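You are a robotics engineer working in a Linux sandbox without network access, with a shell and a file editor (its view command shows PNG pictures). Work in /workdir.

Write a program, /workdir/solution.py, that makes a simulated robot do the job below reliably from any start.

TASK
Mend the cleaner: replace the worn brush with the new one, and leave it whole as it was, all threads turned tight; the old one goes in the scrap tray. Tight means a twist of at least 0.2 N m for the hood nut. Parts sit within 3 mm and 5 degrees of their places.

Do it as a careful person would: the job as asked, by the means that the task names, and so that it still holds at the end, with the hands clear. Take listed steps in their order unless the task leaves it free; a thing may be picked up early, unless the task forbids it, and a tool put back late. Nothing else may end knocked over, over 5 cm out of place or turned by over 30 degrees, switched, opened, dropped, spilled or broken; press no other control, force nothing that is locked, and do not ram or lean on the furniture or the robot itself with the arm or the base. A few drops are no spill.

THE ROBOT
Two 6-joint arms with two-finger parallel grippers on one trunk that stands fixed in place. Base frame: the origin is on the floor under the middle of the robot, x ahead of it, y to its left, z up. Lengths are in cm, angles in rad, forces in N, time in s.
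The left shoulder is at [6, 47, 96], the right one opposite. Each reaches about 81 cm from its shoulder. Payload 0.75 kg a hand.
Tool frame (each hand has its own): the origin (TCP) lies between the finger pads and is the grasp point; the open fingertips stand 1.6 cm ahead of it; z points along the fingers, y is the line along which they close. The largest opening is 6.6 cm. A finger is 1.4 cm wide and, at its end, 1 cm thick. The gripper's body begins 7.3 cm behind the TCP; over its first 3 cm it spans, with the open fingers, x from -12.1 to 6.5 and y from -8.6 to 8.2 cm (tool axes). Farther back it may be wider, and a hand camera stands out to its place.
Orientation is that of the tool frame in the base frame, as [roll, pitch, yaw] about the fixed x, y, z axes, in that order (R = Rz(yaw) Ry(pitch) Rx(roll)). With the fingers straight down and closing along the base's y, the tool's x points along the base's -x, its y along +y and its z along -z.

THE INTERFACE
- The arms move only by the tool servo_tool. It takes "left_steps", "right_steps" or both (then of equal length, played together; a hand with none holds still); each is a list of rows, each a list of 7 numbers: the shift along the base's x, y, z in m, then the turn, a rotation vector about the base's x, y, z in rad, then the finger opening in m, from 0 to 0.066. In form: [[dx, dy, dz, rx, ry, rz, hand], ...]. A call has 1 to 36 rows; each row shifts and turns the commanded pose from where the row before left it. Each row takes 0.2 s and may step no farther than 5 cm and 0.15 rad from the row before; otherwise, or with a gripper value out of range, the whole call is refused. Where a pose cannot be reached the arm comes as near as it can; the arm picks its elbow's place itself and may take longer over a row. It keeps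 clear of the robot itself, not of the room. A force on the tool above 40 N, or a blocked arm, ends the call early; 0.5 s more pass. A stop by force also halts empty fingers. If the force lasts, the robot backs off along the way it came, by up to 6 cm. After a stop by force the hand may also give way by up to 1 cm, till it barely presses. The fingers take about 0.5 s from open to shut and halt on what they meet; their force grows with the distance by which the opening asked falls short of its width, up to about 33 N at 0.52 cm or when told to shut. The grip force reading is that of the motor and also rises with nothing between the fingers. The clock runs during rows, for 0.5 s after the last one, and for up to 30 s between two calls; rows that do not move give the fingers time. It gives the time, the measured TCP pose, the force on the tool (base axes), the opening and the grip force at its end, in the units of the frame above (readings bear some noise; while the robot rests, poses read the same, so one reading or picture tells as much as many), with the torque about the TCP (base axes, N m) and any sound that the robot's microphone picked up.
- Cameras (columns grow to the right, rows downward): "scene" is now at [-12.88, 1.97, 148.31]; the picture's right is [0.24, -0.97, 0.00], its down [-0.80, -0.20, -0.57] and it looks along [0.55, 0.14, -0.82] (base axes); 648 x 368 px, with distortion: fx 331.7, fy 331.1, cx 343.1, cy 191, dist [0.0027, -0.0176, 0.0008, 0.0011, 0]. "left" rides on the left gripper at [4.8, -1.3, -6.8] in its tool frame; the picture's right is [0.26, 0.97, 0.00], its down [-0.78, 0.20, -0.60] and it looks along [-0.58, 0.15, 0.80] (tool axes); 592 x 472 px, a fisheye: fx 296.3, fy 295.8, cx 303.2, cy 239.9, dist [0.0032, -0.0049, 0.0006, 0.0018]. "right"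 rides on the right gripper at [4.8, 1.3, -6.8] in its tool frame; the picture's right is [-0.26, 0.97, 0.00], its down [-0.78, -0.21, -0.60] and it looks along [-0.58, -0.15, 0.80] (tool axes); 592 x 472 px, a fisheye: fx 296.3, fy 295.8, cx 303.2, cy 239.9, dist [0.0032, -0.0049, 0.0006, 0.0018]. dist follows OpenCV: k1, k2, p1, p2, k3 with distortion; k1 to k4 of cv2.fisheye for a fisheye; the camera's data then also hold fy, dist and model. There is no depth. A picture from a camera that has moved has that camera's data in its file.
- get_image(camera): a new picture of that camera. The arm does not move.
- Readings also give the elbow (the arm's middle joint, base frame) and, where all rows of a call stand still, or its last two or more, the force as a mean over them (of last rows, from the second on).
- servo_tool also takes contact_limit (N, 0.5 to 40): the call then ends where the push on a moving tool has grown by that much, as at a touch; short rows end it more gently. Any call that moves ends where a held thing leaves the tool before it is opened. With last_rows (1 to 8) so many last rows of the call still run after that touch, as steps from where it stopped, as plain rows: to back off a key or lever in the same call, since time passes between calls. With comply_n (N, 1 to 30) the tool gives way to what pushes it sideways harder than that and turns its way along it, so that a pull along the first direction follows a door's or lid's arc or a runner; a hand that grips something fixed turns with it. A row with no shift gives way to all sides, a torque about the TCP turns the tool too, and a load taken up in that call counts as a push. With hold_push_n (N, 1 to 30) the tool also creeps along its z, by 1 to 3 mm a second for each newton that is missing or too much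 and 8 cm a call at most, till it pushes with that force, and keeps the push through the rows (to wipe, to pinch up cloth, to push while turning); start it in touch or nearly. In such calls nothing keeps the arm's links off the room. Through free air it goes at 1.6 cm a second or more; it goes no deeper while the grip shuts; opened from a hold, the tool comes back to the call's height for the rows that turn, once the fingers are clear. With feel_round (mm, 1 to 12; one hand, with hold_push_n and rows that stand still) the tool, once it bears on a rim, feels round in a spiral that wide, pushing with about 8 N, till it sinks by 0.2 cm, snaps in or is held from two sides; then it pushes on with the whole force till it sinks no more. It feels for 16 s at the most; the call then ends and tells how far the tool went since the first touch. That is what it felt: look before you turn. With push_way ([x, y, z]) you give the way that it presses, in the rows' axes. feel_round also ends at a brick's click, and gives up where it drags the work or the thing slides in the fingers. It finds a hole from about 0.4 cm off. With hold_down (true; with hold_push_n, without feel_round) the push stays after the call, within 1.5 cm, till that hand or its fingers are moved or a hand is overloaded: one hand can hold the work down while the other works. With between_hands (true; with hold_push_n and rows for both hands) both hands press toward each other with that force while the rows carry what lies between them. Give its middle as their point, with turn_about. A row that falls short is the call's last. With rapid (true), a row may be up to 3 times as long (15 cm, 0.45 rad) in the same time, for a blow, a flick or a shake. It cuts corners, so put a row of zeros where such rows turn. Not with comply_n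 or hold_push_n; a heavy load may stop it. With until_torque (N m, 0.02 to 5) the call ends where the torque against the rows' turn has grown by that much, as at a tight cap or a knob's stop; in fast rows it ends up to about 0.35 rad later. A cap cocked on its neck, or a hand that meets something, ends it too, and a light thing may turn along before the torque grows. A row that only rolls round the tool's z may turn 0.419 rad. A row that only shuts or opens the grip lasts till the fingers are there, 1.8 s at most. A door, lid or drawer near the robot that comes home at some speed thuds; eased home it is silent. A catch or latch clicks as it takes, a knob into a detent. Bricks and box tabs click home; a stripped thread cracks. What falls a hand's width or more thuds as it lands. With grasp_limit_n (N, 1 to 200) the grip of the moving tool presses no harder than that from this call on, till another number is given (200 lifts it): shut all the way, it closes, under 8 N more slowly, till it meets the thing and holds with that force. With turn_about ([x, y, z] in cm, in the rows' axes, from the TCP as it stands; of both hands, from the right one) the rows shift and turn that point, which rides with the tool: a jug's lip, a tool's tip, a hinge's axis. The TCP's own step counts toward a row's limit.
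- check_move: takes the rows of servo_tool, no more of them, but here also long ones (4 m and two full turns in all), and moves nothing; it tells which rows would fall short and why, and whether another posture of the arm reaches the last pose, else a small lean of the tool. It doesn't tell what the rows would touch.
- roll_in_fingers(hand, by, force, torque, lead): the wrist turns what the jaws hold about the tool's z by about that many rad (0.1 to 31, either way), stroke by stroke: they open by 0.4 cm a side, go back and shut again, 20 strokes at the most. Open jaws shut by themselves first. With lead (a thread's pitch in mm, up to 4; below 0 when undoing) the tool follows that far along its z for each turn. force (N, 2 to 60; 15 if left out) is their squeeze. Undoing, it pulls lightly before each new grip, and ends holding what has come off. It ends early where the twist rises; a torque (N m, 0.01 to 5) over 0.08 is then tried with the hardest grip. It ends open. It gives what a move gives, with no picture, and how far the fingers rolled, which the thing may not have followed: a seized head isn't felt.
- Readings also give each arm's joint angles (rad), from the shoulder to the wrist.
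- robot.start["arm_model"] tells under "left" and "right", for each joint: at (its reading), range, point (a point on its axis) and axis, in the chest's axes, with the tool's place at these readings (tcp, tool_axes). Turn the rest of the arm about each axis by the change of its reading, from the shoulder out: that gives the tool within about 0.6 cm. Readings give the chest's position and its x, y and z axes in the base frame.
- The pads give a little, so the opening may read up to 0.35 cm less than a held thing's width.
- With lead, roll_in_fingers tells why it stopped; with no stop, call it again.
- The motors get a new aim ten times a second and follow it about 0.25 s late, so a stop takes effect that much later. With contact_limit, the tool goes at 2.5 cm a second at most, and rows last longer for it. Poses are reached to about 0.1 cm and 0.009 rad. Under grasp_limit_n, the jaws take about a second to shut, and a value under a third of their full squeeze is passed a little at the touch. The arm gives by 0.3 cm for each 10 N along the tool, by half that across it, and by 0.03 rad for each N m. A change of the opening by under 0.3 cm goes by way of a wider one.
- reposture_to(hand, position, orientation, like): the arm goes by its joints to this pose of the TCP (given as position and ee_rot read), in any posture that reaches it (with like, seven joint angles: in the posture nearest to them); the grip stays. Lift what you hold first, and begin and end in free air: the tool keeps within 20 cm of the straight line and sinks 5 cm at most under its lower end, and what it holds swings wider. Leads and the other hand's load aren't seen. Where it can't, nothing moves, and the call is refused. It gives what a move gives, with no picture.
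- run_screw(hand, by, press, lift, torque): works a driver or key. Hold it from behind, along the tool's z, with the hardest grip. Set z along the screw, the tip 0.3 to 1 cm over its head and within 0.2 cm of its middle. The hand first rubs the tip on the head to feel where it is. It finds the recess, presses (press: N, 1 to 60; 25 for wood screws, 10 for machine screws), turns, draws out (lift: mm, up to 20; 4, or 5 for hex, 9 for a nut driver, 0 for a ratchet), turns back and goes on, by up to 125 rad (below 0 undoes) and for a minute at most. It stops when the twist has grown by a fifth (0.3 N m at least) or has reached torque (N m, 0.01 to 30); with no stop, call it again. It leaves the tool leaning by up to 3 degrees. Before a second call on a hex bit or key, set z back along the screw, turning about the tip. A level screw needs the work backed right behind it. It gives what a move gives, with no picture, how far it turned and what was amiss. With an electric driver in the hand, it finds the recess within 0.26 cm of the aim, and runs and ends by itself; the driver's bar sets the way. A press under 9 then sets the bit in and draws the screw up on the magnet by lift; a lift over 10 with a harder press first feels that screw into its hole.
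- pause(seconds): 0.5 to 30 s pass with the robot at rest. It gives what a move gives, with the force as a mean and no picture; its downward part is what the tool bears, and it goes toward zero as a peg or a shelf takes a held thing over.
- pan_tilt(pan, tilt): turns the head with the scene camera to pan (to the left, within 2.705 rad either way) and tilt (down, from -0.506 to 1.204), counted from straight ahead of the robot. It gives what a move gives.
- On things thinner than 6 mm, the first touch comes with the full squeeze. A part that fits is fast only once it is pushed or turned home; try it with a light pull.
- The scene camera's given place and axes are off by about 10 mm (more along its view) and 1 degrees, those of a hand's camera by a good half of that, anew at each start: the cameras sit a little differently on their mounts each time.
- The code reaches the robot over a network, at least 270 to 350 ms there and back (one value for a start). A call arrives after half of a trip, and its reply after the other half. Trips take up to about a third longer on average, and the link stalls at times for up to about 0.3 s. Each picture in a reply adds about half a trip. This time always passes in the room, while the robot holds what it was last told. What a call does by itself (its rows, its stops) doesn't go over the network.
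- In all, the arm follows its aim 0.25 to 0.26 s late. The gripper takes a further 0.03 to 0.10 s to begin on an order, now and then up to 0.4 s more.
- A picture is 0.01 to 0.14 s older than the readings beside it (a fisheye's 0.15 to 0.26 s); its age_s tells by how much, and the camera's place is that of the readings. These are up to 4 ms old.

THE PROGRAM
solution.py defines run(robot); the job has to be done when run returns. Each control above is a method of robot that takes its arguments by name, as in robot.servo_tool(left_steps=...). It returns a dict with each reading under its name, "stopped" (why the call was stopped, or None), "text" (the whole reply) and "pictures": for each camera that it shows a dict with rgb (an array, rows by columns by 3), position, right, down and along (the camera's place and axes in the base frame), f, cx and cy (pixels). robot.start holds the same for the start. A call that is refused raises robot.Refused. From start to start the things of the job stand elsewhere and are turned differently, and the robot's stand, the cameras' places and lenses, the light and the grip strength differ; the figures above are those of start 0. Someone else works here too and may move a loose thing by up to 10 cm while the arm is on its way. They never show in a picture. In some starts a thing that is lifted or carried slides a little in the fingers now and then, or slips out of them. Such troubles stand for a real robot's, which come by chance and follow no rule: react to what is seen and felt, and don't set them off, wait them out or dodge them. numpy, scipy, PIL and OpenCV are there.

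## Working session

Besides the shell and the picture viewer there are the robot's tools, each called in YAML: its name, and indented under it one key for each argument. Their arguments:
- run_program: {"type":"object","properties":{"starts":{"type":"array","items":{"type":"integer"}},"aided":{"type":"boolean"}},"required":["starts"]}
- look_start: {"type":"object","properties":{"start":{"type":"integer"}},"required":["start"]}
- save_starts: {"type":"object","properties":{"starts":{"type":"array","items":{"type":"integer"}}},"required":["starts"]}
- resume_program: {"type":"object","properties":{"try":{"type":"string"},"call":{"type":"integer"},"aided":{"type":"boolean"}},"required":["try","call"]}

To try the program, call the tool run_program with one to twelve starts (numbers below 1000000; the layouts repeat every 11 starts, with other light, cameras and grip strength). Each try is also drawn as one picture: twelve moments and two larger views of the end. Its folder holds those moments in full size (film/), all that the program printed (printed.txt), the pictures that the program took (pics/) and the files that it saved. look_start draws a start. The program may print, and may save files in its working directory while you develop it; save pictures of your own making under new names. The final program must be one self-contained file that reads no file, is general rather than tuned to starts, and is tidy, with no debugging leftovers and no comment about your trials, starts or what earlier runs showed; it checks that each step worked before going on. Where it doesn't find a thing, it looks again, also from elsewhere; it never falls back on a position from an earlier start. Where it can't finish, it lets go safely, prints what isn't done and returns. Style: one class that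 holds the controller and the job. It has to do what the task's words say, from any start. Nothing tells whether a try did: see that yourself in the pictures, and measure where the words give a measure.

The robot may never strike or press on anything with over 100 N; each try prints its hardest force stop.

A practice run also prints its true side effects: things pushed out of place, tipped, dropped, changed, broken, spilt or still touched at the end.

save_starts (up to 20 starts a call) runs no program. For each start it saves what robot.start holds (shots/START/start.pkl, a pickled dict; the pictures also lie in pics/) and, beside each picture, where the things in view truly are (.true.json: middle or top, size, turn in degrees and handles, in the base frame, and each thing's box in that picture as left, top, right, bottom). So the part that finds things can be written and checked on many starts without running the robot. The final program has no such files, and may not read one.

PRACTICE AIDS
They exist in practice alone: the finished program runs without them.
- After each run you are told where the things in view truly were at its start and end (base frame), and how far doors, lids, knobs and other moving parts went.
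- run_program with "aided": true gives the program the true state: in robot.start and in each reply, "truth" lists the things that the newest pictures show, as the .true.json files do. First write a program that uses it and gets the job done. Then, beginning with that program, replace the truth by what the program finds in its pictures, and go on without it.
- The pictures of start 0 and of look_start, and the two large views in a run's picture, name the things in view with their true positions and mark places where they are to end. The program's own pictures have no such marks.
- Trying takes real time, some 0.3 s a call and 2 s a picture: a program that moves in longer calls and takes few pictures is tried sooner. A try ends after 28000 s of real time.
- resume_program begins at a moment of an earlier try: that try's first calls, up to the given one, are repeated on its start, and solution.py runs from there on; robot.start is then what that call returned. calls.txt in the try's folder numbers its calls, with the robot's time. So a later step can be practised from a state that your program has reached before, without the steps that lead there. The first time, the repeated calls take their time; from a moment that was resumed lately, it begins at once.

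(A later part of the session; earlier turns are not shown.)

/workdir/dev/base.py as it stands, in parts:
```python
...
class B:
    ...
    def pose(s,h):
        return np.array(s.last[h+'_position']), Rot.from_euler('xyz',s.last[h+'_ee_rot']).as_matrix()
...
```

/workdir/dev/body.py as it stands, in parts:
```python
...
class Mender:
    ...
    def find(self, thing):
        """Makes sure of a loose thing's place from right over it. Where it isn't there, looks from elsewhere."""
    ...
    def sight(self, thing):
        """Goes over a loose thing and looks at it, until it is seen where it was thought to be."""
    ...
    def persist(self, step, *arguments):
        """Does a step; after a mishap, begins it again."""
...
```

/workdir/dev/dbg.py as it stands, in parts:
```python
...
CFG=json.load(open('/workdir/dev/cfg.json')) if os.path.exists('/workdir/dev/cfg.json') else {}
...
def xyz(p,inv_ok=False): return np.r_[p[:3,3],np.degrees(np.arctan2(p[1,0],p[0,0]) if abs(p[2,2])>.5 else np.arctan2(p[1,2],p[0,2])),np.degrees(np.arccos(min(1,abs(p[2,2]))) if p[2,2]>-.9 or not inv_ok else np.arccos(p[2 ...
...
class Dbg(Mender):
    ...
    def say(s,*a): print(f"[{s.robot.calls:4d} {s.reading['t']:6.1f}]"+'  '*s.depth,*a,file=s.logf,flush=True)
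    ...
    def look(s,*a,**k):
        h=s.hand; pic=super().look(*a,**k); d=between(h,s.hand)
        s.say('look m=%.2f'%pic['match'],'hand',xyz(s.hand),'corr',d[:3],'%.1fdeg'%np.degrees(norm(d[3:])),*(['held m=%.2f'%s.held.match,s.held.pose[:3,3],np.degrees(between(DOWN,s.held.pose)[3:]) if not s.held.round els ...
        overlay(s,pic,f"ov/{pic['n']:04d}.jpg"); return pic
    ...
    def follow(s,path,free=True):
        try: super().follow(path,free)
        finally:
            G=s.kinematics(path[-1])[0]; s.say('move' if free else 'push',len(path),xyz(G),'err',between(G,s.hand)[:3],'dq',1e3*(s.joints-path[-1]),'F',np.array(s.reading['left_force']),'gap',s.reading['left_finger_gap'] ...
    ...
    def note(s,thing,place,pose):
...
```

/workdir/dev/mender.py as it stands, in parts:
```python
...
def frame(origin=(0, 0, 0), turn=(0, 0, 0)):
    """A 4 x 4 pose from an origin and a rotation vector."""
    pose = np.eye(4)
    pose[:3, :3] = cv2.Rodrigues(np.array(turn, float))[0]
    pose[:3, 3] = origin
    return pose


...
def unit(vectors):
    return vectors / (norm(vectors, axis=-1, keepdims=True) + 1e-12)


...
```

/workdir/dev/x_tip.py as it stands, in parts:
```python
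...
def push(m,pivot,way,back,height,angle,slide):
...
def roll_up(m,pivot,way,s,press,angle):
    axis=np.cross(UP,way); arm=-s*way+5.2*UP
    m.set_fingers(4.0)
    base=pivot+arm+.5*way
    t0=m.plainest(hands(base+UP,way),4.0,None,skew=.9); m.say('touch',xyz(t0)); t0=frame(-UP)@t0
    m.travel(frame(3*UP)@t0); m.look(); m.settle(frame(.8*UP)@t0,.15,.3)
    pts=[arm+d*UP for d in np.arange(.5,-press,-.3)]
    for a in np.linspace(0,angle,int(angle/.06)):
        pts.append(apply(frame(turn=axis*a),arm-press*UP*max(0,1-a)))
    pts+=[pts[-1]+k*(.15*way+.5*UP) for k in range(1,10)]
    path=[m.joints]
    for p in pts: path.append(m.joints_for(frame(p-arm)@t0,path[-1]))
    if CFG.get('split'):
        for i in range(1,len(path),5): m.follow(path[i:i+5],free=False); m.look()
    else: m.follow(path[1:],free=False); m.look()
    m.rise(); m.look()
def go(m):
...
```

```bash
cd /workdir/dev; ./sl 050_start8 226 262 200 | grep -vE "search|try |spot (guard|nut|brush|tray)" | head -70
```

```text
[226 523.0] push 9 [1.26 9.98 16.2 179.79 0.41] err [-0. 0.02 -0.09] F [-1. 1. -1.4] gap 6.6
[227 523.0] look m=0.86 hand [1.3 9.99 16.12 179.82 0.51] corr [0.04 -0.01 0.01] 0.0deg
[227 523.0] spot hood True bench m=0.97 [1.04 9.91 0.03 -0.15 0.05]
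[227 523.0] == knock [1.04 9.91 0.03 -0.15 0.05] [0. 1. -0.]
[228 525.4] fingers 3.0 () 2.97 0.1 [1.31 9.92 16.22 179.82 0.36]
[228 525.4] touch [1.03 5.21 7. 89.85 0. ]
[229 529.2] move 11 [1.03 5.21 16.2 89.85 0. ] err [0.02 0.1 0.02] F [-7.9 5.7 -2.7] gap 2.97
[230 531.9] move 5 [1.03 5.21 10. 89.85 0. ] err [0.08 -0.13 -0.01] F [8.9 -5.7 -0.8] gap 2.97
[231 531.9] look m=0.81 hand [1.09 5.02 10.03 89.94 0.11] corr [-0.02 -0.06 0.03] 0.2deg
[232 535.5] move 5 [1.03 5.21 7. 89.85 0. ] err [0.03 -0. -0.08] F [0.4 -0.7 -1.2] gap 2.97
[233 535.5] TRUE brush hood [(0.99, 15.41, 2.6, 0.0, 90)]
[233 541.4] push 21 [1.05 12.87 9.09 89.85 0. ] err [-0.04 -0.04 0.19] F [1.5 -0.2 -1.4] gap 2.97
[234 541.4] look m=0.85 hand [1.04 12.79 9.27 89.73 0.33] corr [0.03 -0.03 -0.02] 0.0deg
[235 545.3] push 7 [1.04 12.79 16.2 89.73 0.33] err [-0.01 0.08 0.1 ] F [2. -0.8 -0.4] gap 2.97
[236 545.3] look m=0.83 hand [1.03 12.88 16.26 89.77 0.43] corr [0. 0.01 -0.03] 0.0deg
[237 549.9] move 10 [1.05 15.6 16.2 -180. 0. ] err [-0.03 -0.04 0.33] F [-3.4 1.7 -0.8] gap 2.97
[238 549.9] look m=0.85 hand [1.02 15.6 16.52 179.92 0.45] corr [-0. 0.04 -0.01] 0.1deg
[238 549.9] spot hood True astray m=0.94 [1.07 12.39 2.66 89.94 89.91]
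[238 549.9] lying True [1.07 12.39 2.66 89.94 89.91] [0. 1. -0.]
[238 549.9] == tip (1.0, 1.0, 1.2)
[239 552.2] fingers 4.0 () 3.97 0.0 [1.06 15.61 16.52 179.87 0.41]
[239 552.2] touch [1.07 12.49 7.8 89.94 0. ]
[240 555.9] move 10 [1.07 12.49 16.2 89.94 0. ] err [-0.17 0.14 -0.22] F [0.6 -0.8 -1.8] gap 3.97
[241 558.5] move 5 [1.07 12.49 9.8 89.94 0. ] err [0.03 -0.14 -0.04] F [8.6 -5.4 0.1] gap 3.97
[242 558.5] look m=0.87 hand [1.1 12.31 9.78 89.48 0.26] corr [0. -0.04 0.02] 0.3deg
[243 561.9] move 4 [1.07 12.49 7.6 89.94 0. ] err [0.01 -0.14 0.05] F [5.1 -3.2 -2.1] gap 3.97
[245 571.2] push 34 [1.06 5.65 8.92 89.94 0. ] err [0.11 -0.07 0.05] F [9.7 -7.4 -1.4] gap 3.97
[246 571.2] look m=0.78 hand [1.18 5.61 8.93 90.1 0.24] corr [0.01 0.03 -0.05] 0.1deg
[247 575.2] push 7 [1.18 5.61 16.2 90.1 0.24] err [-0.02 0.13 -0.06] F [-1.9 1.3 -1.4] gap 3.97
[248 575.2] look m=0.86 hand [1.18 5.73 16.21 90.03 0.21] corr [0.02 -0.01 0.06] 0.1deg
[248 575.2] > find hood
[249 575.2] look m=0.80 hand [1.2 5.72 16.24 90.08 0.19] corr [0.01 -0.01 0.03] 0.1deg
[249 575.2] spot hood False None m=0.00 [1.07 9.79 0. -0.06 0. ]
[249 575.2] > scene_view
[250 594.9] move 15 [20. 9. 22. -180. 0.] err [0.12 0.05 -0.08] F [3.2 -0.7 -0.8] gap 3.97
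[251 594.9] fitc m=0.89 [-52.82 36.28 74.66]
[251 594.9] spot hood True astray m=0.94 [1.18 18.5 2.58 -90.54 89.99]
[252 618.6] move 12 [1.15 15.45 16.2 -180. 0. ] err [-0.05 -0.08 0.14] F [5.4 -4.2 0.7] gap 3.97
[253 618.6] look m=0.90 hand [1.11 15.38 16.35 179.96 0.25] corr [0.01 0.02 0.01] 0.1deg
[253 618.6] spot hood True astray m=0.94 [1.09 18.54 2.65 -90.09 89.55]
[253 618.6] after [1.09 18.54 2.65 -90.09 89.55] [-0. -1. -0.01]
[253 618.6] == knock [1.09 18.54 2.65 -90.09 89.55] [-0.02 -0.01 1. ]
[254 622.1] move 3 [1.08 15.49 16.2 -180. 0. ] err [-0.02 -0.08 0.07] F [0.1 0.1 -0.8] gap 3.97
[255 622.1] look m=0.83 hand [1.04 15.44 16.24 179.83 0.34] corr [-0.02 0.03 -0.03] 0.1deg
[255 622.1] spot hood True astray m=0.94 [1.11 18.52 2.65 -90.06 89.48]
[255 622.1] lying True [1.11 18.52 2.65 -90.06 89.48] [-0. -1. -0.01]
[255 622.1] == tip (1.3, 1.3, 1.2)
[256 624.3] fingers 4.0 () 3.97 0.1 [1.04 15.44 16.24 179.83 0.34]
[256 624.3] touch [1.1 12.82 7.8 89.94 0. ]
[257 627.9] move 10 [1.1 12.82 16.2 89.94 0. ] err [0.04 0.17 -0.29] F [-0.7 -0.3 -2.5] gap 3.97
[258 630.6] move 5 [1.1 12.82 9.8 89.94 0. ] err [0.02 -0.04 -0.12] F [8.1 -5.4 -1.7] gap 3.97
[259 630.6] look m=0.86 hand [1.14 12.74 9.67 89.89 0.23] corr [0.01 -0.04 -0.01] 0.1deg
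[260 634.2] move 4 [1.1 12.82 7.6 89.94 0. ] err [-0.04 0.02 -0.04] F [3.1 -2.1 -0.7] gap 3.97
[262 643.7] push 35 [1.1 5.79 9.2 89.94 0. ] err [0.09 -0.01 -0.03] F [4.4 -4. 0.1] gap 3.97
```

```bash
cd /workdir/dev; cat > x_tip2.py <<'EOF'
from x_tip import *
def go(m):
    h=m.hood; h.tilts=[(0,0),(-QUARTER,0),(QUARTER,0)]
    for slide in CFG['trials']:
        r=m.sight(h); m.say('lying',r,xyz(h.pose),h.pose[:3,2])
        if not r or abs(h.pose[2,2])>.5: return
        P=h.pose
        if P[1,2]<0: P=P@frame((0,0,6.1),(np.pi,0,0))
        way=-unit(P[:3,2]*[1,1,0]); pivot=P[:3,3]*[1,1,0]
        m.say('== tip',slide)
        roll_up(m,pivot,way,*slide)
EOF
echo '{"truth":2,"exp":"x_tip2","split":1,"resume":"/workdir/runs/050_start8/ov/0238.pkl","trials":[[1.0,1.0,1.2],[1.5,2.0,1.2]]}' > cfg.json
```

```text
(no output)
```

resume_program:
  try: "050_start8"
  call: 238
  aided: true

```text
start 8: the program ran to its end; ended at 552 s after 2 calls; force stops 3, the hardest at 75 N; side effects: none; picture: runs/051_start8/film.png
truly, at the start (base frame, cm): new brush middle [38.0, 9.5, 76.3], turned -131.0 degrees; brush hood middle [52.0, 11.7, 81.3], turned -135.0 degrees; splash guard middle [52.0, 11.7, 84.8], turned -135.0 degrees; hood nut middle [55.9, 15.6, 85.9], turned -135.0 degrees; hood nut middle [48.0, 7.7, 85.9], turned -135.0 degrees; scrap top [52.9, -0.6, 74.4], turned 110.0 degrees; scrap tray middle [52.9, -0.6, 75.2], turned 110.0 degrees
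truly, at the end (base frame, cm): new brush middle [38.0, 9.5, 76.3], turned -131.0 degrees; brush hood middle [51.9, 11.6, 81.3], turned -135.0 degrees; splash guard middle [52.0, 11.5, 84.8], turned -135.0 degrees; hood nut middle [51.4, 31.2, 74.7], turned -123.0 degrees; hood nut middle [60.7, 24.3, 74.7], turned -71.0 degrees; scrap top [52.9, -0.6, 74.4], turned 110.0 degrees; hold-down bar middle [73.2, 32.9, 74.6], turned -46.0 degrees; scrap tray middle [52.9, -0.6, 75.2], turned 110.0 degrees; hold-down bar middle [76.7, 36.4, 74.6], turned -45.0 degrees; red-ended solar panel middle [74.6, 52.0, 75.5], turned -45.0 degrees
FAILED at step 4 RuntimeError('the arm fell short of its place')
calls 240 t 551.4 real 3 cpu 1
```

```bash
cd /workdir/dev; python3 - <<'EOF'
s=open('x_tip.py').read()
i=s.index("def go(m):")
s=s[:i]+'''def knock(m):
    h=m.hood
    if h.pose[1,3]>10.5: m.persist(m.bring,h,m.park)
    P=h.pose; way=P[:3,1]*np.sign(P[1,1])
    push(m,P[:3,3]*[1,1,0]+2.6*way,way,5.2,5.4,.8,1.0)
    g=frame(P[:3,3]*[1,1,0]+2.6*way,np.cross(UP,way)*QUARTER)@frame(-P[:3,3]*[1,1,0]-2.6*way)@P
    m.note(h,'astray',g); h.fallen=True
def go(m):
    steps=m.steps()
    for s in steps[:5]: m.persist(*s[1:])
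    h=m.hood
    h.tilts=[(0,0),(-QUARTER,0),(QUARTER,0)]
    for slide in CFG['trials']:
        if abs(h.pose[2,2])>.9: knock(m)
        m.find(h); m.say('lying',xyz(h.pose),h.pose[:3,2])
        if abs(h.pose[2,2])>.5: continue
        P=h.pose
        if P[1,2]<0: P=P@frame((0,0,6.1),(np.pi,0,0))
        way=-unit(P[:3,2]*[1,1,0]); pivot=P[:3,3]*[1,1,0]
        m.say('== tip',slide)
        roll_up(m,pivot,way,*slide)
        h.fallen=True
        m.find(h); m.say('after',xyz(h.pose),h.pose[:3,2]); print('slide',slide,xyz(h.pose))
'''
s=s.replace("for i in range(1,len(path),5): m.follow(path[i:i+5],free=False); m.look()","for i in range(1,len(path),4): m.follow(path[i:i+4],free=False); m.look()")
open('x_tip.py','w').write(s)
EOF
echo '{"truth":2,"exp":"x_tip","split":1,"pkl":0,"trials":[[1.0,1.0,1.2],[1.6,2.0,1.2]]}' > cfg.json
```

```text
(no output)
```

run_program:
  starts: [8]
  aided: true

```text
start 8: the program ran to its end; ended at 647 s after 294 calls; force stops 0; side effects: none; picture: runs/052_start8/film.png
truly, at the start (base frame, cm): new brush middle [38.0, 9.5, 76.3], turned -131.0 degrees; brush hood middle [52.0, 11.7, 81.3], turned -135.0 degrees; splash guard middle [52.0, 11.7, 84.8], turned -135.0 degrees; hood nut middle [55.9, 15.6, 85.9], turned -135.0 degrees; hood nut middle [48.0, 7.7, 85.9], turned -135.0 degrees; scrap top [52.9, -0.6, 74.4], turned 110.0 degrees; scrap tray middle [52.9, -0.6, 75.2], turned 110.0 degrees
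truly, at the end (base frame, cm): fitted brush middle [53.2, 12.9, 80.7], turned -135.0 degrees; new brush middle [38.0, 9.5, 76.3], turned -131.0 degrees; bearing bridge middle [52.0, 11.7, 83.7], turned -135.0 degrees; brush hood middle [41.9, 23.2, 76.6], turned -135.0 degrees; splash guard middle [58.4, 30.8, 74.4], turned -135.0 degrees; hood nut middle [37.3, 2.3, 74.7], turned -67.0 degrees; hood nut middle [60.5, 24.2, 74.7], turned -73.0 degrees; worn brush middle [50.8, 10.5, 80.7], turned -135.0 degrees; scrap top [52.9, -0.6, 74.4], turned 110.0 degrees; scrap tray middle [52.9, -0.6, 75.2], turned 110.0 degrees; hold-down bar middle [73.2, 32.9, 74.6], turned -46.0 degrees; hold-down bar middle [76.7, 36.4, 74.6], turned -45.0 degrees
slide [1.0, 1.0, 1.2] [ 1.1  12.27  2.61 90.06 89.76]
slide [1.6, 2.0, 1.2] [ 1.07 12.17  2.71 90.3  89.8 ]
calls 294 t 646.1 real 694 cpu 58
```

```bash
cd /workdir/dev; n=$(grep -n "== tip" ../runs/052_start8/log.txt | head -1 | cut -d: -f1); tail -n +$n ../runs/052_start8/log.txt | grep -E "tip|push|TRUE brush hood|touch" | cut -c1-200; R=../runs/052_start8/ov; ls $R | tail -32 | tr '\n' ' '
```

```text
[ 235  538.3] == tip [1.0, 1.0, 1.2]
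[ 236  540.4] touch [ 1.02 12.39  7.8  90.56  0.  ]
[ 242  552.2]    TRUE brush hood [(0.92, 15.2, 2.7, 0.0, 87)]
[ 242  554.7] push 4 [ 1.02 12.39  6.4  90.56  0.  ] err [-0.06 -0.33  0.55] dq [ 2.68 -9.   -5.47 -0.03  1.59  1.56] F [ 6.1 -3.7  6.2] gap 3.98
[ 244  554.7]    TRUE brush hood [(0.92, 14.78, 3.2, 0.0, 78)]
[ 244  558.0] push 4 [ 1.04 11.83  6.   90.52  0.02] err [-0.01 -0.61  0.98] dq [  2.6  -16.99  -7.78  -0.02  -2.12   3.47] F [ 2.5 -1.9  7. ] gap 3.98
[ 246  558.0]    TRUE brush hood [(0.92, 14.07, 3.6, 0.0, 67)]
[ 246  561.3] push 4 [ 1.02 10.62  6.16 90.45  0.06] err [ 0.02 -0.35  0.56] dq [  1.21 -10.55  -2.18  -0.99  -5.16   2.07] F [ 2.7 -2.4  3.5] gap 3.98
[ 248  561.3]    TRUE brush hood [(0.99, 13.44, 3.8, 0.0, 57)]
[ 248  564.5] push 4 [ 1.01  9.3   6.04 90.41  0.05] err [-0.03 -0.25  0.33] dq [ 0.8  -5.7  -1.82  2.03 -4.37  1.66] F [ 6.4 -4.7 -0.4] gap 3.98
[ 249  564.5]    TRUE brush hood [(0.92, 15.34, 2.6, 0.0, 90)]
[ 250  567.8] push 4 [ 1.02  8.06  5.5  90.39  0.06] err [-0.09  0.03  0.07] dq [ 1.71 -4.89  6.73  0.06 -5.73 -1.44] F [ 4.1 -2.6 -1.4] gap 3.98
[ 252  571.0] push 4 [ 1.05  7.05  4.61 90.36  0.09] err [-0.04  0.06 -0.06] dq [ 0.59  0.9   0.69  0.08  1.51 -0.57] F [ 1.3 -0.4 -3.1] gap 3.98
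[ 254  574.2] push 4 [ 1.08  6.42  5.84 90.33  0.12] err [-0.1   0.06  0.09] dq [ 1.66 -5.2   6.78  0.08 -3.47  2.52] F [ 0.5  0.  -1.2] gap 3.98
[ 256  577.5] push 4 [ 1.1   5.85  7.83 90.22  0.1 ] err [-0.11  0.04  0.07] dq [ 1.89 -5.06  7.    0.08 -4.83  2.77] F [ 0.   0.5 -1.5] gap 3.98
[ 258  580.4] push 2 [ 1.12  5.58  8.79 90.19  0.1 ] err [-0.07  0.1   0.04] dq [ 1.02 -5.19  8.17  0.08 -3.88  1.91] F [-1.2  0.  -2.2] gap 3.98
[ 260  584.3] push 7 [ 1.06  5.67 16.2  90.24  0.07] err [0.01 0.1  0.05] dq [ 0.   -5.15  7.27 -1.09 -3.12  0.3 ] F [ 1.  -0.5 -1.7] gap 3.98
[ 265  593.0] == tip [1.6, 2.0, 1.2]
[ 266  595.1] touch [ 1.08 12.97  7.8  90.15  0.  ]
[ 271  607.3] push 4 [ 1.08 12.97  6.4  90.15  0.  ] err [ 0.05 -0.08  0.48] dq [ -0.98 -10.14  -0.95   0.77   5.12  -2.29] F [-6.4  3.9  2.4] gap 3.98
[ 273  607.3]    TRUE brush hood [(0.99, 14.85, 3.0, 0.0, 82)]
[ 273  610.6] push 4 [ 1.08 12.93  5.2  90.12  0.08] err [ 0.09 -0.8   1.77] dq [  1.02 -34.32  -8.82   0.77   4.18  -1.29] F [-0.7  0.9 17.8] gap 3.98
[ 275  610.6]    TRUE brush hood [(0.99, 14.42, 3.3, 0.0, 75)]
[ 275  614.1] push 4 [ 1.06 12.46  5.23 90.1   0.11] err [ 0.15 -1.08  1.85] dq [  0.21 -31.14 -16.98   2.78   2.15  -1.11] F [ 2.4 -2.6 16.3] gap 3.98
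[ 276  614.1]    TRUE brush hood [(0.92, 14.35, 3.3, 0.0, 74)]
[ 277  614.1]    TRUE brush hood [(0.92, 13.93, 3.6, 0.0, 66)]
[ 277  617.5] push 4 [ 1.02 11.32  5.86 90.06  0.12] err [ 0.04 -0.74  1.1 ] dq [  1.79 -18.86  -8.33   0.81  -6.78  -0.55] F [ 7.8 -5.4  8.2] gap 3.98
[ 278  617.5]    TRUE brush hood [(0.99, 13.86, 3.6, 0.0, 66)]
[ 279  617.5]    TRUE brush hood [(0.99, 13.29, 3.9, 0.0, 56)]
[ 279  620.8] push 4 [ 1.07  9.95  6.14 90.11  0.15] err [ 0.09 -0.32  0.6 ] dq [ -0.28 -11.73  -1.43  -1.15  -4.81   0.37] F [-2.7  2.3  3.6] gap 3.98
[ 281  620.8]    TRUE brush hood [(0.99, 15.27, 2.6, 0.0, 90)]
[ 281  624.1] push 4 [ 1.06  8.47  5.95 90.11  0.11] err [ 0.06 -0.01  0.25] dq [-1.47 -6.9   3.62  0.88 -1.69 -1.84] F [ 0.2  0.5 -0.1] gap 3.98
[ 283  627.4] push 4 [ 1.06  7.29  5.14 90.11  0.04] err [0.13 0.1  0.04] dq [-2.5  -3.44  5.34 -1.09 -2.87 -3.89] F [-5.6  3.5 -0.3] gap 3.98
[ 285  630.6] push 4 [ 1.06  6.63  6.37 90.08  0.05] err [-0.    0.03 -0.02] dq [ 0.35 -1.72  4.1  -1.08 -4.36  1.97] F [ 5.7 -3.8 -1.4] gap 3.98
[ 287  634.0] push 4 [ 1.07  6.05  8.39 90.02  0.03] err [ 0.03 -0.01 -0.1 ] dq [-1.52  2.74 -1.51  2.93 -0.2   0.11] F [ 6.6 -4.1 -0.7] gap 3.98
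[ 289  636.8] push 2 [ 1.08  5.72  9.43 89.99  0.06] err [ 0.13 -0.1  -0.09] dq [-2.43  3.26 -2.75  0.93 -3.49  1.19] F [ 3. -2. -2.] gap 3.98
[ 291  640.7] push 7 [ 1.19  5.65 16.2  90.23  0.18] err [-0.02  0.09 -0.08] dq [ 0.   -1.21  4.79  0.06 -1.58 -0.2 ] F [-2.9  1.8 -3.1] gap 3.98
0219.jpg 0224.jpg 0228.jpg 0231.jpg 0233.jpg 0235.jpg 0239.jpg 0243.jpg 0245.jpg 0247.jpg 0249.jpg 0251.jpg 0253.jpg 0255.jpg 0257.jpg 0259.jpg 0261.jpg 0263.jpg 0265.jpg 0269.jpg 0272.jpg 0274.jpg 0276.jpg 0278.jpg 0280.jpg 0282.jpg 0284.jpg 0286.jpg 0288.jpg 0290.jpg 0292.jpg 0294.jpg 
```

```bash
cd /workdir/dev; python3 - <<'EOF'
s=open('x_tip.py').read()
s=s.replace("arm-press*UP*max(0,1-a)","arm-press*UP")
s=s.replace("for slide in CFG['trials']:","for slide in CFG['trials'][::1 if m.robot.start['left_position'][1]%.02<.01 else -1]:")
s=s.replace("""    if CFG.get('split'):
        for i in range(1,len(path),4): m.follow(path[i:i+4],free=False); m.look()
""","""    if CFG.get('split'):
        m.follow(path[1:15],free=False); m.look()
        for i in range(15,len(path),4): m.follow(path[i:i+4],free=False); m.look()
""")
open('x_tip.py','w').write(s)
EOF
echo '{"truth":2,"exp":"x_tip","split":1,"pkl":0,"trials":[[1.2,1.0,1.25],[1.6,0.7,1.25],[1.2,1.4,1.25]]}' > cfg.json
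```

```text
(no output)
```

run_program:
  starts: [19,30,41]
  aided: true

```text
start 19: the program ran to its end; ended at 707 s after 314 calls; force stops 0; side effects: none; picture: runs/053_start19/film.png
truly, at the start (base frame, cm): new brush middle [38.0, 9.6, 76.3], turned -131.0 degrees; brush hood middle [52.0, 11.7, 81.3], turned -135.0 degrees; splash guard middle [52.0, 11.7, 84.8], turned -135.0 degrees; hood nut middle [55.9, 15.6, 85.9], turned -135.0 degrees; hood nut middle [48.0, 7.7, 85.9], turned -135.0 degrees; scrap top [52.9, -0.5, 74.4], turned 110.0 degrees; scrap tray middle [52.9, -0.5, 75.2], turned 110.0 degrees
truly, at the end (base frame, cm): fitted brush middle [53.2, 12.9, 80.7], turned -135.0 degrees; new brush middle [38.0, 9.6, 76.3], turned -131.0 degrees; bearing bridge middle [51.9, 11.7, 83.7], turned -135.0 degrees; brush hood middle [40.6, 24.5, 76.6], turned -135.0 degrees; splash guard middle [58.7, 30.5, 74.4], turned -135.0 degrees; hood nut middle [61.2, 24.7, 74.7], turned -69.0 degrees; hood nut middle [33.3, 5.7, 74.7], turned -73.0 degrees; worn brush middle [50.8, 10.5, 80.7], turned -135.0 degrees; scrap top [52.9, -0.5, 74.4], turned 110.0 degrees; scrap tray middle [52.9, -0.5, 75.2], turned 110.0 degrees; hold-down bar middle [73.2, 32.9, 74.6], turned -46.0 degrees; hold-down bar middle [76.7, 36.4, 74.6], turned -45.0 degrees
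slide [1.2, 1.0, 1.25] [ 1.09 12.86  2.7  89.9  89.83]
slide [1.6, 0.7, 1.25] [ 1.09 12.84  2.72 89.86 89.24]
slide [1.2, 1.4, 1.25] [ 1.   13.89  2.86 90.04 89.99]
calls 314 t 706.3 real 778 cpu 59

start 30: the program ran to its end; ended at 627 s after 271 calls; force stops 1, the hardest at 40 N; side effects: bu hood is still touched; picture: runs/053_start30/film.png
truly, at the start (base frame, cm): new brush middle [38.0, 9.5, 76.3], turned -131.0 degrees; brush hood middle [52.0, 11.7, 81.3], turned -135.0 degrees; splash guard middle [52.0, 11.7, 84.8], turned -135.0 degrees; hood nut middle [55.9, 15.6, 85.9], turned -135.0 degrees; hood nut middle [48.0, 7.7, 85.9], turned -135.0 degrees; scrap top [52.9, -0.6, 74.4], turned 110.0 degrees; scrap tray middle [52.9, -0.6, 75.2], turned 110.0 degrees
truly, at the end (base frame, cm): fitted brush middle [53.2, 12.9, 80.7], turned -135.0 degrees; new brush middle [38.0, 9.5, 76.3], turned -131.0 degrees; bearing bridge middle [52.0, 11.7, 83.7], turned -135.0 degrees; brush hood middle [48.9, 18.9, 76.6], turned -135.0 degrees; splash guard middle [58.6, 30.5, 74.4], turned -135.0 degrees; hood nut middle [33.8, 5.9, 74.7], turned -73.0 degrees; worn brush middle [50.8, 10.5, 80.7], turned -135.0 degrees; scrap top [52.9, -0.6, 74.4], turned 110.0 degrees; scrap tray middle [52.9, -0.6, 75.2], turned 110.0 degrees; hold-down bar middle [73.2, 32.9, 74.6], turned -46.0 degrees; hold-down bar middle [76.7, 36.4, 74.6], turned -45.0 degrees; leaflet middle [71.1, -11.3, 87.3], turned -131.0 degrees
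slide [1.2, 1.4, 1.25] [ 1.07 12.98  2.72 90.06 89.17]
FAILED at step 4 RuntimeError('stopped in row 4 (left hand): the force on the tool passed its limit at 40 N (the readings are from after the stop); the commanded pose is now the measured one')
calls 271 t 627.3 real 688 cpu 55

start 41: the program ran to its end; ended at 748 s after 321 calls; force stops 0; side effects: none; picture: runs/053_start41/film.png
truly, at the start (base frame, cm): new brush middle [38.0, 9.5, 76.3], turned -131.0 degrees; brush hood middle [52.0, 11.7, 81.3], turned -135.0 degrees; splash guard middle [52.0, 11.7, 84.8], turned -135.0 degrees; hood nut middle [55.9, 15.6, 85.9], turned -135.0 degrees; hood nut middle [48.0, 7.7, 85.9], turned -135.0 degrees; scrap top [52.9, -0.6, 74.4], turned 110.0 degrees; scrap tray middle [52.9, -0.6, 75.2], turned 110.0 degrees
truly, at the end (base frame, cm): fitted brush middle [53.2, 12.9, 80.7], turned -135.0 degrees; new brush middle [38.0, 9.5, 76.3], turned -131.0 degrees; bearing bridge middle [52.0, 11.7, 83.7], turned -135.0 degrees; brush hood middle [44.0, 21.0, 77.0], turned -136.0 degrees; splash guard middle [58.5, 30.7, 74.4], turned -135.0 degrees; hood nut middle [61.3, 24.8, 74.7], turned -69.0 degrees; hood nut middle [33.8, 5.9, 74.7], turned -75.0 degrees; worn brush middle [50.8, 10.5, 80.7], turned -135.0 degrees; scrap top [52.9, -0.6, 74.4], turned 110.0 degrees; scrap tray middle [52.9, -0.6, 75.2], turned 110.0 degrees; hold-down bar middle [73.2, 32.9, 74.6], turned -46.0 degrees; hold-down bar middle [76.7, 36.4, 74.6], turned -45.0 degrees; leaflet middle [71.1, -11.3, 87.3], turned -131.0 degrees
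slide [1.2, 1.0, 1.25] [ 1.06 12.93  2.68 88.61 89.27]
slide [1.6, 0.7, 1.25] [ 1.1  12.91  2.75 88.65 88.79]
slide [1.2, 1.4, 1.25] [ 1.04 12.33  0.03 -1.15  0.15]
calls 321 t 747.3 real 808 cpu 71
```

```bash
cd /workdir/dev; for s in 19 30 41; do f=../runs/053_start$s/log.txt; n=$(grep -n "== tip" $f | head -1 | cut -d: -f1); echo "#### $s"; tail -n +$n $f | grep -E "tip|push|TRUE brush hood|touch|!!" | sed -E 's/dq \[[^]]*\]//; s/ +/ /g' | cut -c1-130 | grep -vE "push (2|3|7) " | head -48; done
```

```text
#### 19
[ 244 568.9] == tip [1.2, 1.0, 1.25]
[ 245 571.1] touch [ 1.02 12.65 7.8 90.13 0. ]
[ 250 580.9] TRUE brush hood [(1.06, 13.65, 3.8, 0.0, 59)]
[ 250 585.4] push 14 [ 1.03 10.38 5.83 90.13 0. ] err [-0.01 -0.55 0.82] F [ 6.4 -5.3 5. ] gap 3.99
[ 252 585.4] TRUE brush hood [(1.06, 12.94, 4.0, 0.0, 47)]
[ 252 588.7] push 4 [ 1.03 9.29 5.38 90.02 0.04] err [ 0.02 -0.39 0.66] F [ 3.8 -3.9 2.6] gap 3.98
[ 254 588.7] TRUE brush hood [(1.06, 16.33, 3.0, 0.0, 90)]
[ 254 591.9] push 4 [ 1.02 8.32 4.74 89.94 0.07] err [0.05 0.1 0.09] F [-4.7 3.6 -0.4] gap 4.01
[ 255 591.9] TRUE brush hood [(1.06, 16.33, 2.6, 0.0, 90)]
[ 256 595.1] push 4 [ 0.98 7.6 4.57 89.85 0.12] err [-0.01 0.1 -0.07] F [-2.7 2.4 -1.7] gap 4.01
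[ 258 598.3] push 4 [ 1.03 6.99 6.57 89.81 0.2 ] err [ 0.08 0.04 -0.15] F [ 3.5 -3.1 -1.7] gap 4.01
[ 260 601.6] push 4 [ 1.04 6.4 8.61 89.72 0.18] err [ 0.06 0.16 -0.16] F [-0.3 1. -3. ] gap 4.01
[ 262 605.7] push 8 [ 1.1 6.59 16.2 89.81 0.2 ] err [-0.04 0.04 -0.15] F [10.8 -7.6 0.1] gap 4.01
[ 267 614.0] == tip [1.6, 0.7, 1.25]
[ 268 615.9] touch [ 1.07 13.6 7.8 89.86 0. ]
[ 273 625.4] TRUE brush hood [(1.06, 14.35, 3.8, 0.0, 57)]
[ 273 630.0] push 14 [ 1.06 10.81 6.23 89.86 0. ] err [ 0.01 -0.27 0.34] F [ 1.7 -1.9 0.6] gap 4.01
[ 274 630.0] TRUE brush hood [(1.06, 14.35, 3.9, 0.0, 56)]
[ 275 630.0] TRUE brush hood [(0.99, 14.42, 3.8, 0.0, 57)]
[ 275 633.1] push 4 [ 1.04 9.6 5.78 89.79 0.08] err [ 0.03 -0.1 0.2 ] F [-4. 2.1 -1.1] gap 4.01
[ 276 633.1] TRUE brush hood [(0.99, 16.26, 2.6, 0.0, 90)]
[ 277 636.5] push 4 [ 1. 8.57 5.02 89.77 0.13] err [ 0.1 -0.03 0. ] F [ 3.4 -2.2 -1.1] gap 4.01
[ 279 639.8] push 4 [ 1.02 7.87 5.52 89.74 0.09] err [-0.11 -0.11 0.12] F [ 2.3 -1.9 0.3] gap 4.01
[ 281 643.1] push 4 [ 1.05 7.28 7.51 89.7 0.09] err [-0.04 -0.12 -0.09] F [ 5. -5. -2.1] gap 4.01
[ 290 658.3] == tip [1.2, 1.4, 1.25]
[ 291 661.5] touch [ 1.06 13.14 7.8 89.94 0. ]
[ 297 673.2] TRUE brush hood [(1.06, 15.06, 3.6, 0.0, 67)]
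[ 297 677.8] push 14 [ 1.06 11.59 5.57 89.94 0. ] err [ 0.02 -0.67 1.11] F [ 3.9 -2.7 5.7] gap 4.01
[ 299 677.8] TRUE brush hood [(1.06, 14.35, 3.9, 0.0, 55)]
[ 299 681.2] push 4 [ 1.06 10.56 5.31 89.95 0.01] err [ 0.06 -0.57 0.92] F [ 5.1 -2.8 3. ] gap 4.01
[ 301 681.2] TRUE brush hood [(0.99, 17.11, 2.6, 0.0, 90)]
[ 301 684.6] push 4 [ 1.04 9.62 4.82 89.92 0.02] err [-0.06 -0.14 0.39] F [ 7.7 -5.9 -2. ] gap 4.01
[ 303 687.9] push 4 [ 1.04 8.87 4.06 89.93 0.03] err [ 0.02 -0.01 0.08] F [ 3.7 -2.6 -1.4] gap 4.01
[ 305 691.3] push 4 [ 1.05 8.24 5.37 89.89 0.06] err [ 0.12 -0.01 0.19] F [ 2. -1.3 -1.1] gap 4.01
[ 307 694.5] push 4 [ 1.04 7.65 7.35 89.85 0.05] err [0.02 0.02 0.09] F [-2.2 1.4 -1.1] gap 4.01
[ 311 701.3] push 8 [ 0.99 7.46 16.2 89.63 0.32] err [-0.04 0.03 0.11] F [-6.8 4.5 -3.8] gap 4.01
#### 30
[ 235 553.1] == tip [1.2, 1.4, 1.25]
[ 236 556.6] touch [ 1.07 12.67 7.8 89.89 0. ]
[ 242 568.6] TRUE brush hood [(0.99, 14.14, 3.6, 0.0, 67)]
[ 242 573.1] push 14 [ 1.06 11.11 5.57 89.89 0. ] err [-0.01 -0.75 1.25] F [ 5.1 -2.7 6.6] gap 4.0
[ 244 573.1] TRUE brush hood [(0.99, 13.44, 3.9, 0.0, 55)]
[ 244 576.3] push 4 [ 1.07 10.08 5.31 89.89 0.03] err [ 0.03 -0.71 1.14] F [ 2.7 -2.3 3.3] gap 4.0
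[ 246 576.3] TRUE brush hood [(0.99, 13.01, 4.0, 0.0, 48)]
[ 246 579.6] push 4 [ 1.06 9.16 4.77 89.84 0.05] err [-0.03 -0.56 1.02] F [-1.6 0.7 2.1] gap 4.0
[ 248 579.6] TRUE brush hood [(0.92, 16.33, 2.6, 0.0, 90)]
[ 248 582.8] push 4 [ 1.1 8.39 4.06 89.79 0.05] err [ 0.04 -0.03 0.4 ] F [-7.1 4.9 0.1] gap 4.0
[ 250 586.2] push 4 [ 1.1 7.76 5.37 89.71 0.06] err [-0.01 -0.21 0.43] F [ 4.5 -3.9 -1.6] gap 4.0
[ 252 589.4] push 4 [ 1.1 7.15 7.38 89.65 0.11] err [ 0.07 -0.08 0.29] F [ 0.1 -1.2 -2.1] gap 4.0
[ 256 596.5] push 8 [ 1.25 6.71 16.2 89.54 0.21] err [ 0.05 -0.1 0.17] F [ 0.3 -0.4 -1.6] gap 4.0
[ 261 604.9] == tip [1.6, 0.7, 1.25]
[ 262 607.7] touch [ 1.08 13.67 7.8 90.02 0. ]
[ 264 611.1] TRUE brush hood [(2.83, 9.9, 2.6, 0.0, 90)]
[ 267 617.0] TRUE brush hood [(2.83, 7.35, 2.6, 1.0, 90)]
[ 267 621.6] push 14 [ 1.08 10.89 6.23 90.02 0. ] err [-0.03 0.22 -0.08] F [ 0.1 0.5 -2.3] gap 4.0
[ 269 621.6] TRUE brush hood [(2.9, 7.28, 2.6, 0.0, 90)]
[ 269 624.8] push 4 [ 1.1 9.69 5.77 90.01 0.07] err [ 0.03 1.24 -0. ] F [-15.7 12.1 9.2] gap 4.02
[ 271 624.8] !! servo_tool stopped in row 4 (left hand): the force on the tool passed its limit at 40 N (the readings are from aft
[ 271 627.3] push 4 [ 1.11 8.67 5.03 89.99 0.14] err [0.11 2.3 0.41] F [ 6.7 -5.4 2.7] gap 4.0
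 File "/workdir/dev/x_tip.py", line 52, in go
 File "/workdir/dev/x_tip.py", line 29, in roll_up
#### 41
[ 249 596.5] == tip [1.2, 1.0, 1.25]
[ 250 598.8] touch [ 1.11 12.74 7.8 89.93 0. ]
[ 255 608.7] TRUE brush hood [(0.99, 13.72, 3.8, 0.0, 59)]
[ 255 613.3] push 14 [ 1.11 10.47 5.83 89.93 0. ] err [-0. -0.54 0.77] F [ 6.9 -5.8 4. ] gap 3.99
[ 256 613.3] TRUE brush hood [(1.06, 13.65, 3.8, 0.0, 58)]
[ 257 613.3] TRUE brush hood [(0.99, 12.87, 4.0, 0.0, 46)]
[ 257 616.8] push 4 [ 1.08 9.34 5.43 89.8 0.12] err [-0.04 -0.5 0.66] F [ 7.4 -4.9 2.6] gap 3.99
[ 259 616.8] TRUE brush hood [(1.06, 16.33, 2.6, -1.0, 90)]
[ 259 620.2] push 4 [ 1.1 8.43 4.72 89.8 0.09] err [-0.03 0.04 0.02] F [ 5.5 -5. -0.9] gap 3.99
[ 261 623.5] push 4 [ 1.08 7.72 4.55 89.71 0.14] err [-0.04 -0.07 0. ] F [ 9.4 -6. -1.5] gap 3.99
[ 263 626.9] push 4 [ 1.12 7.12 6.56 89.64 0.17] err [-0.07 0.01 0.17] F [-4.3 2.4 -1.8] gap 3.99
[ 265 630.3] push 4 [ 1.09 6.53 8.55 89.6 0.13] err [0.02 0.1 0.11] F [-5.6 3.4 -2.1] gap 3.99
[ 267 634.4] push 8 [ 1.1 6.64 16.2 89.56 0.21] err [-0.06 0.04 0.3 ] F [-2.2 1.6 -0.7] gap 3.99
[ 272 644.4] == tip [1.6, 0.7, 1.25]
[ 273 646.5] touch [ 1.11 13.64 7.8 88.57 0. ]
[ 279 658.5] TRUE brush hood [(0.99, 14.42, 3.8, -1.0, 58)]
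[ 279 663.1] push 14 [ 1.04 10.86 6.23 88.57 0. ] err [ 0.03 -0.22 0.35] F [ 0.8 -1.6 -0.2] gap 3.99
[ 281 663.1] TRUE brush hood [(1.06, 16.33, 2.6, -1.0, 90)]
[ 281 666.5] push 4 [ 1.01 9.65 5.77 88.5 0.05] err [-0.05 0.11 0.04] F [-2.8 2.8 -0.4] gap 3.99
[ 283 669.9] push 4 [ 1.03 8.65 5. 88.53 0.06] err [0.07 0.01 0.21] F [ 1.2 -0.6 -1.9] gap 3.99
[ 285 673.4] push 4 [ 0.98 7.94 5.5 88.44 0.05] err [-0.01 -0.07 0.26] F [-0.1 -0.2 1. ] gap 3.99
[ 287 676.9] push 4 [ 1.01 7.38 7.45 88.43 0.05] err [ 0.01 -0.1 0.07] F [ 7.6 -6. -2.7] gap 3.99
[ 296 692.7] == tip [1.2, 1.4, 1.25]
[ 297 695.1] touch [ 1.11 13.21 7.8 88.69 0. ]
[ 302 705.2] TRUE brush hood [(1.06, 14.78, 3.7, -1.0, 63)]
[ 302 709.9] push 14 [ 1.08 11.66 5.57 88.69 0. ] err [-0.03 -0.94 1.04] F [10.9 -8.5 6.5] gap 3.99
[ 304 709.9] TRUE brush hood [(1.06, 14.21, 3.9, -1.0, 54)]
[ 304 713.3] push 4 [ 1.04 10.65 5.31 88.65 0.03] err [-0.09 -0.62 0.9 ] F [ 2.2 -1. 3.8] gap 3.99
[ 305 713.3] TRUE brush hood [(1.06, 14.21, 3.9, -1.0, 53)]
[ 306 713.3] TRUE brush hood [(0.92, 13.65, 3.9, -1.0, 25)]
[ 306 716.6] push 4 [ 1.04 9.72 4.81 88.69 0.01] err [-0.16 0.01 -0.04] F [-5.2 2.7 -0.9] gap 3.99
[ 307 716.6] TRUE brush hood [(0.92, 13.65, 3.8, -1.0, 24)]
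[ 308 716.6] TRUE brush hood [(0.92, 12.66, 3.3, -1.0, 6)]
[ 308 720.1] push 4 [ 0.99 8.95 4.1 88.63 0.01] err [ 0.04 -0.08 0.04] F [ 3. -2.2 -2. ] gap 3.99
[ 310 720.1] TRUE brush hood [(0.92, 12.23, 3.0, -1.0, 0)]
[ 310 723.6] push 4 [ 0.95 8.34 5.37 88.55 0.02] err [ 0.05 -0.04 0.14] F [ 2.3 -1.6 -0.9] gap 3.99
[ 312 727.1] push 4 [ 0.94 7.71 7.39 88.52 0.07] err [-0.09 0.08 0.17] F [-4.3 3. -1.6] gap 3.99
[ 316 734.5] push 8 [ 1.01 7.36 16.2 88.57 0.13] err [-0.01 0.08 0.12] F [ 0.6 -0.6 -1.3] gap 3.99
```

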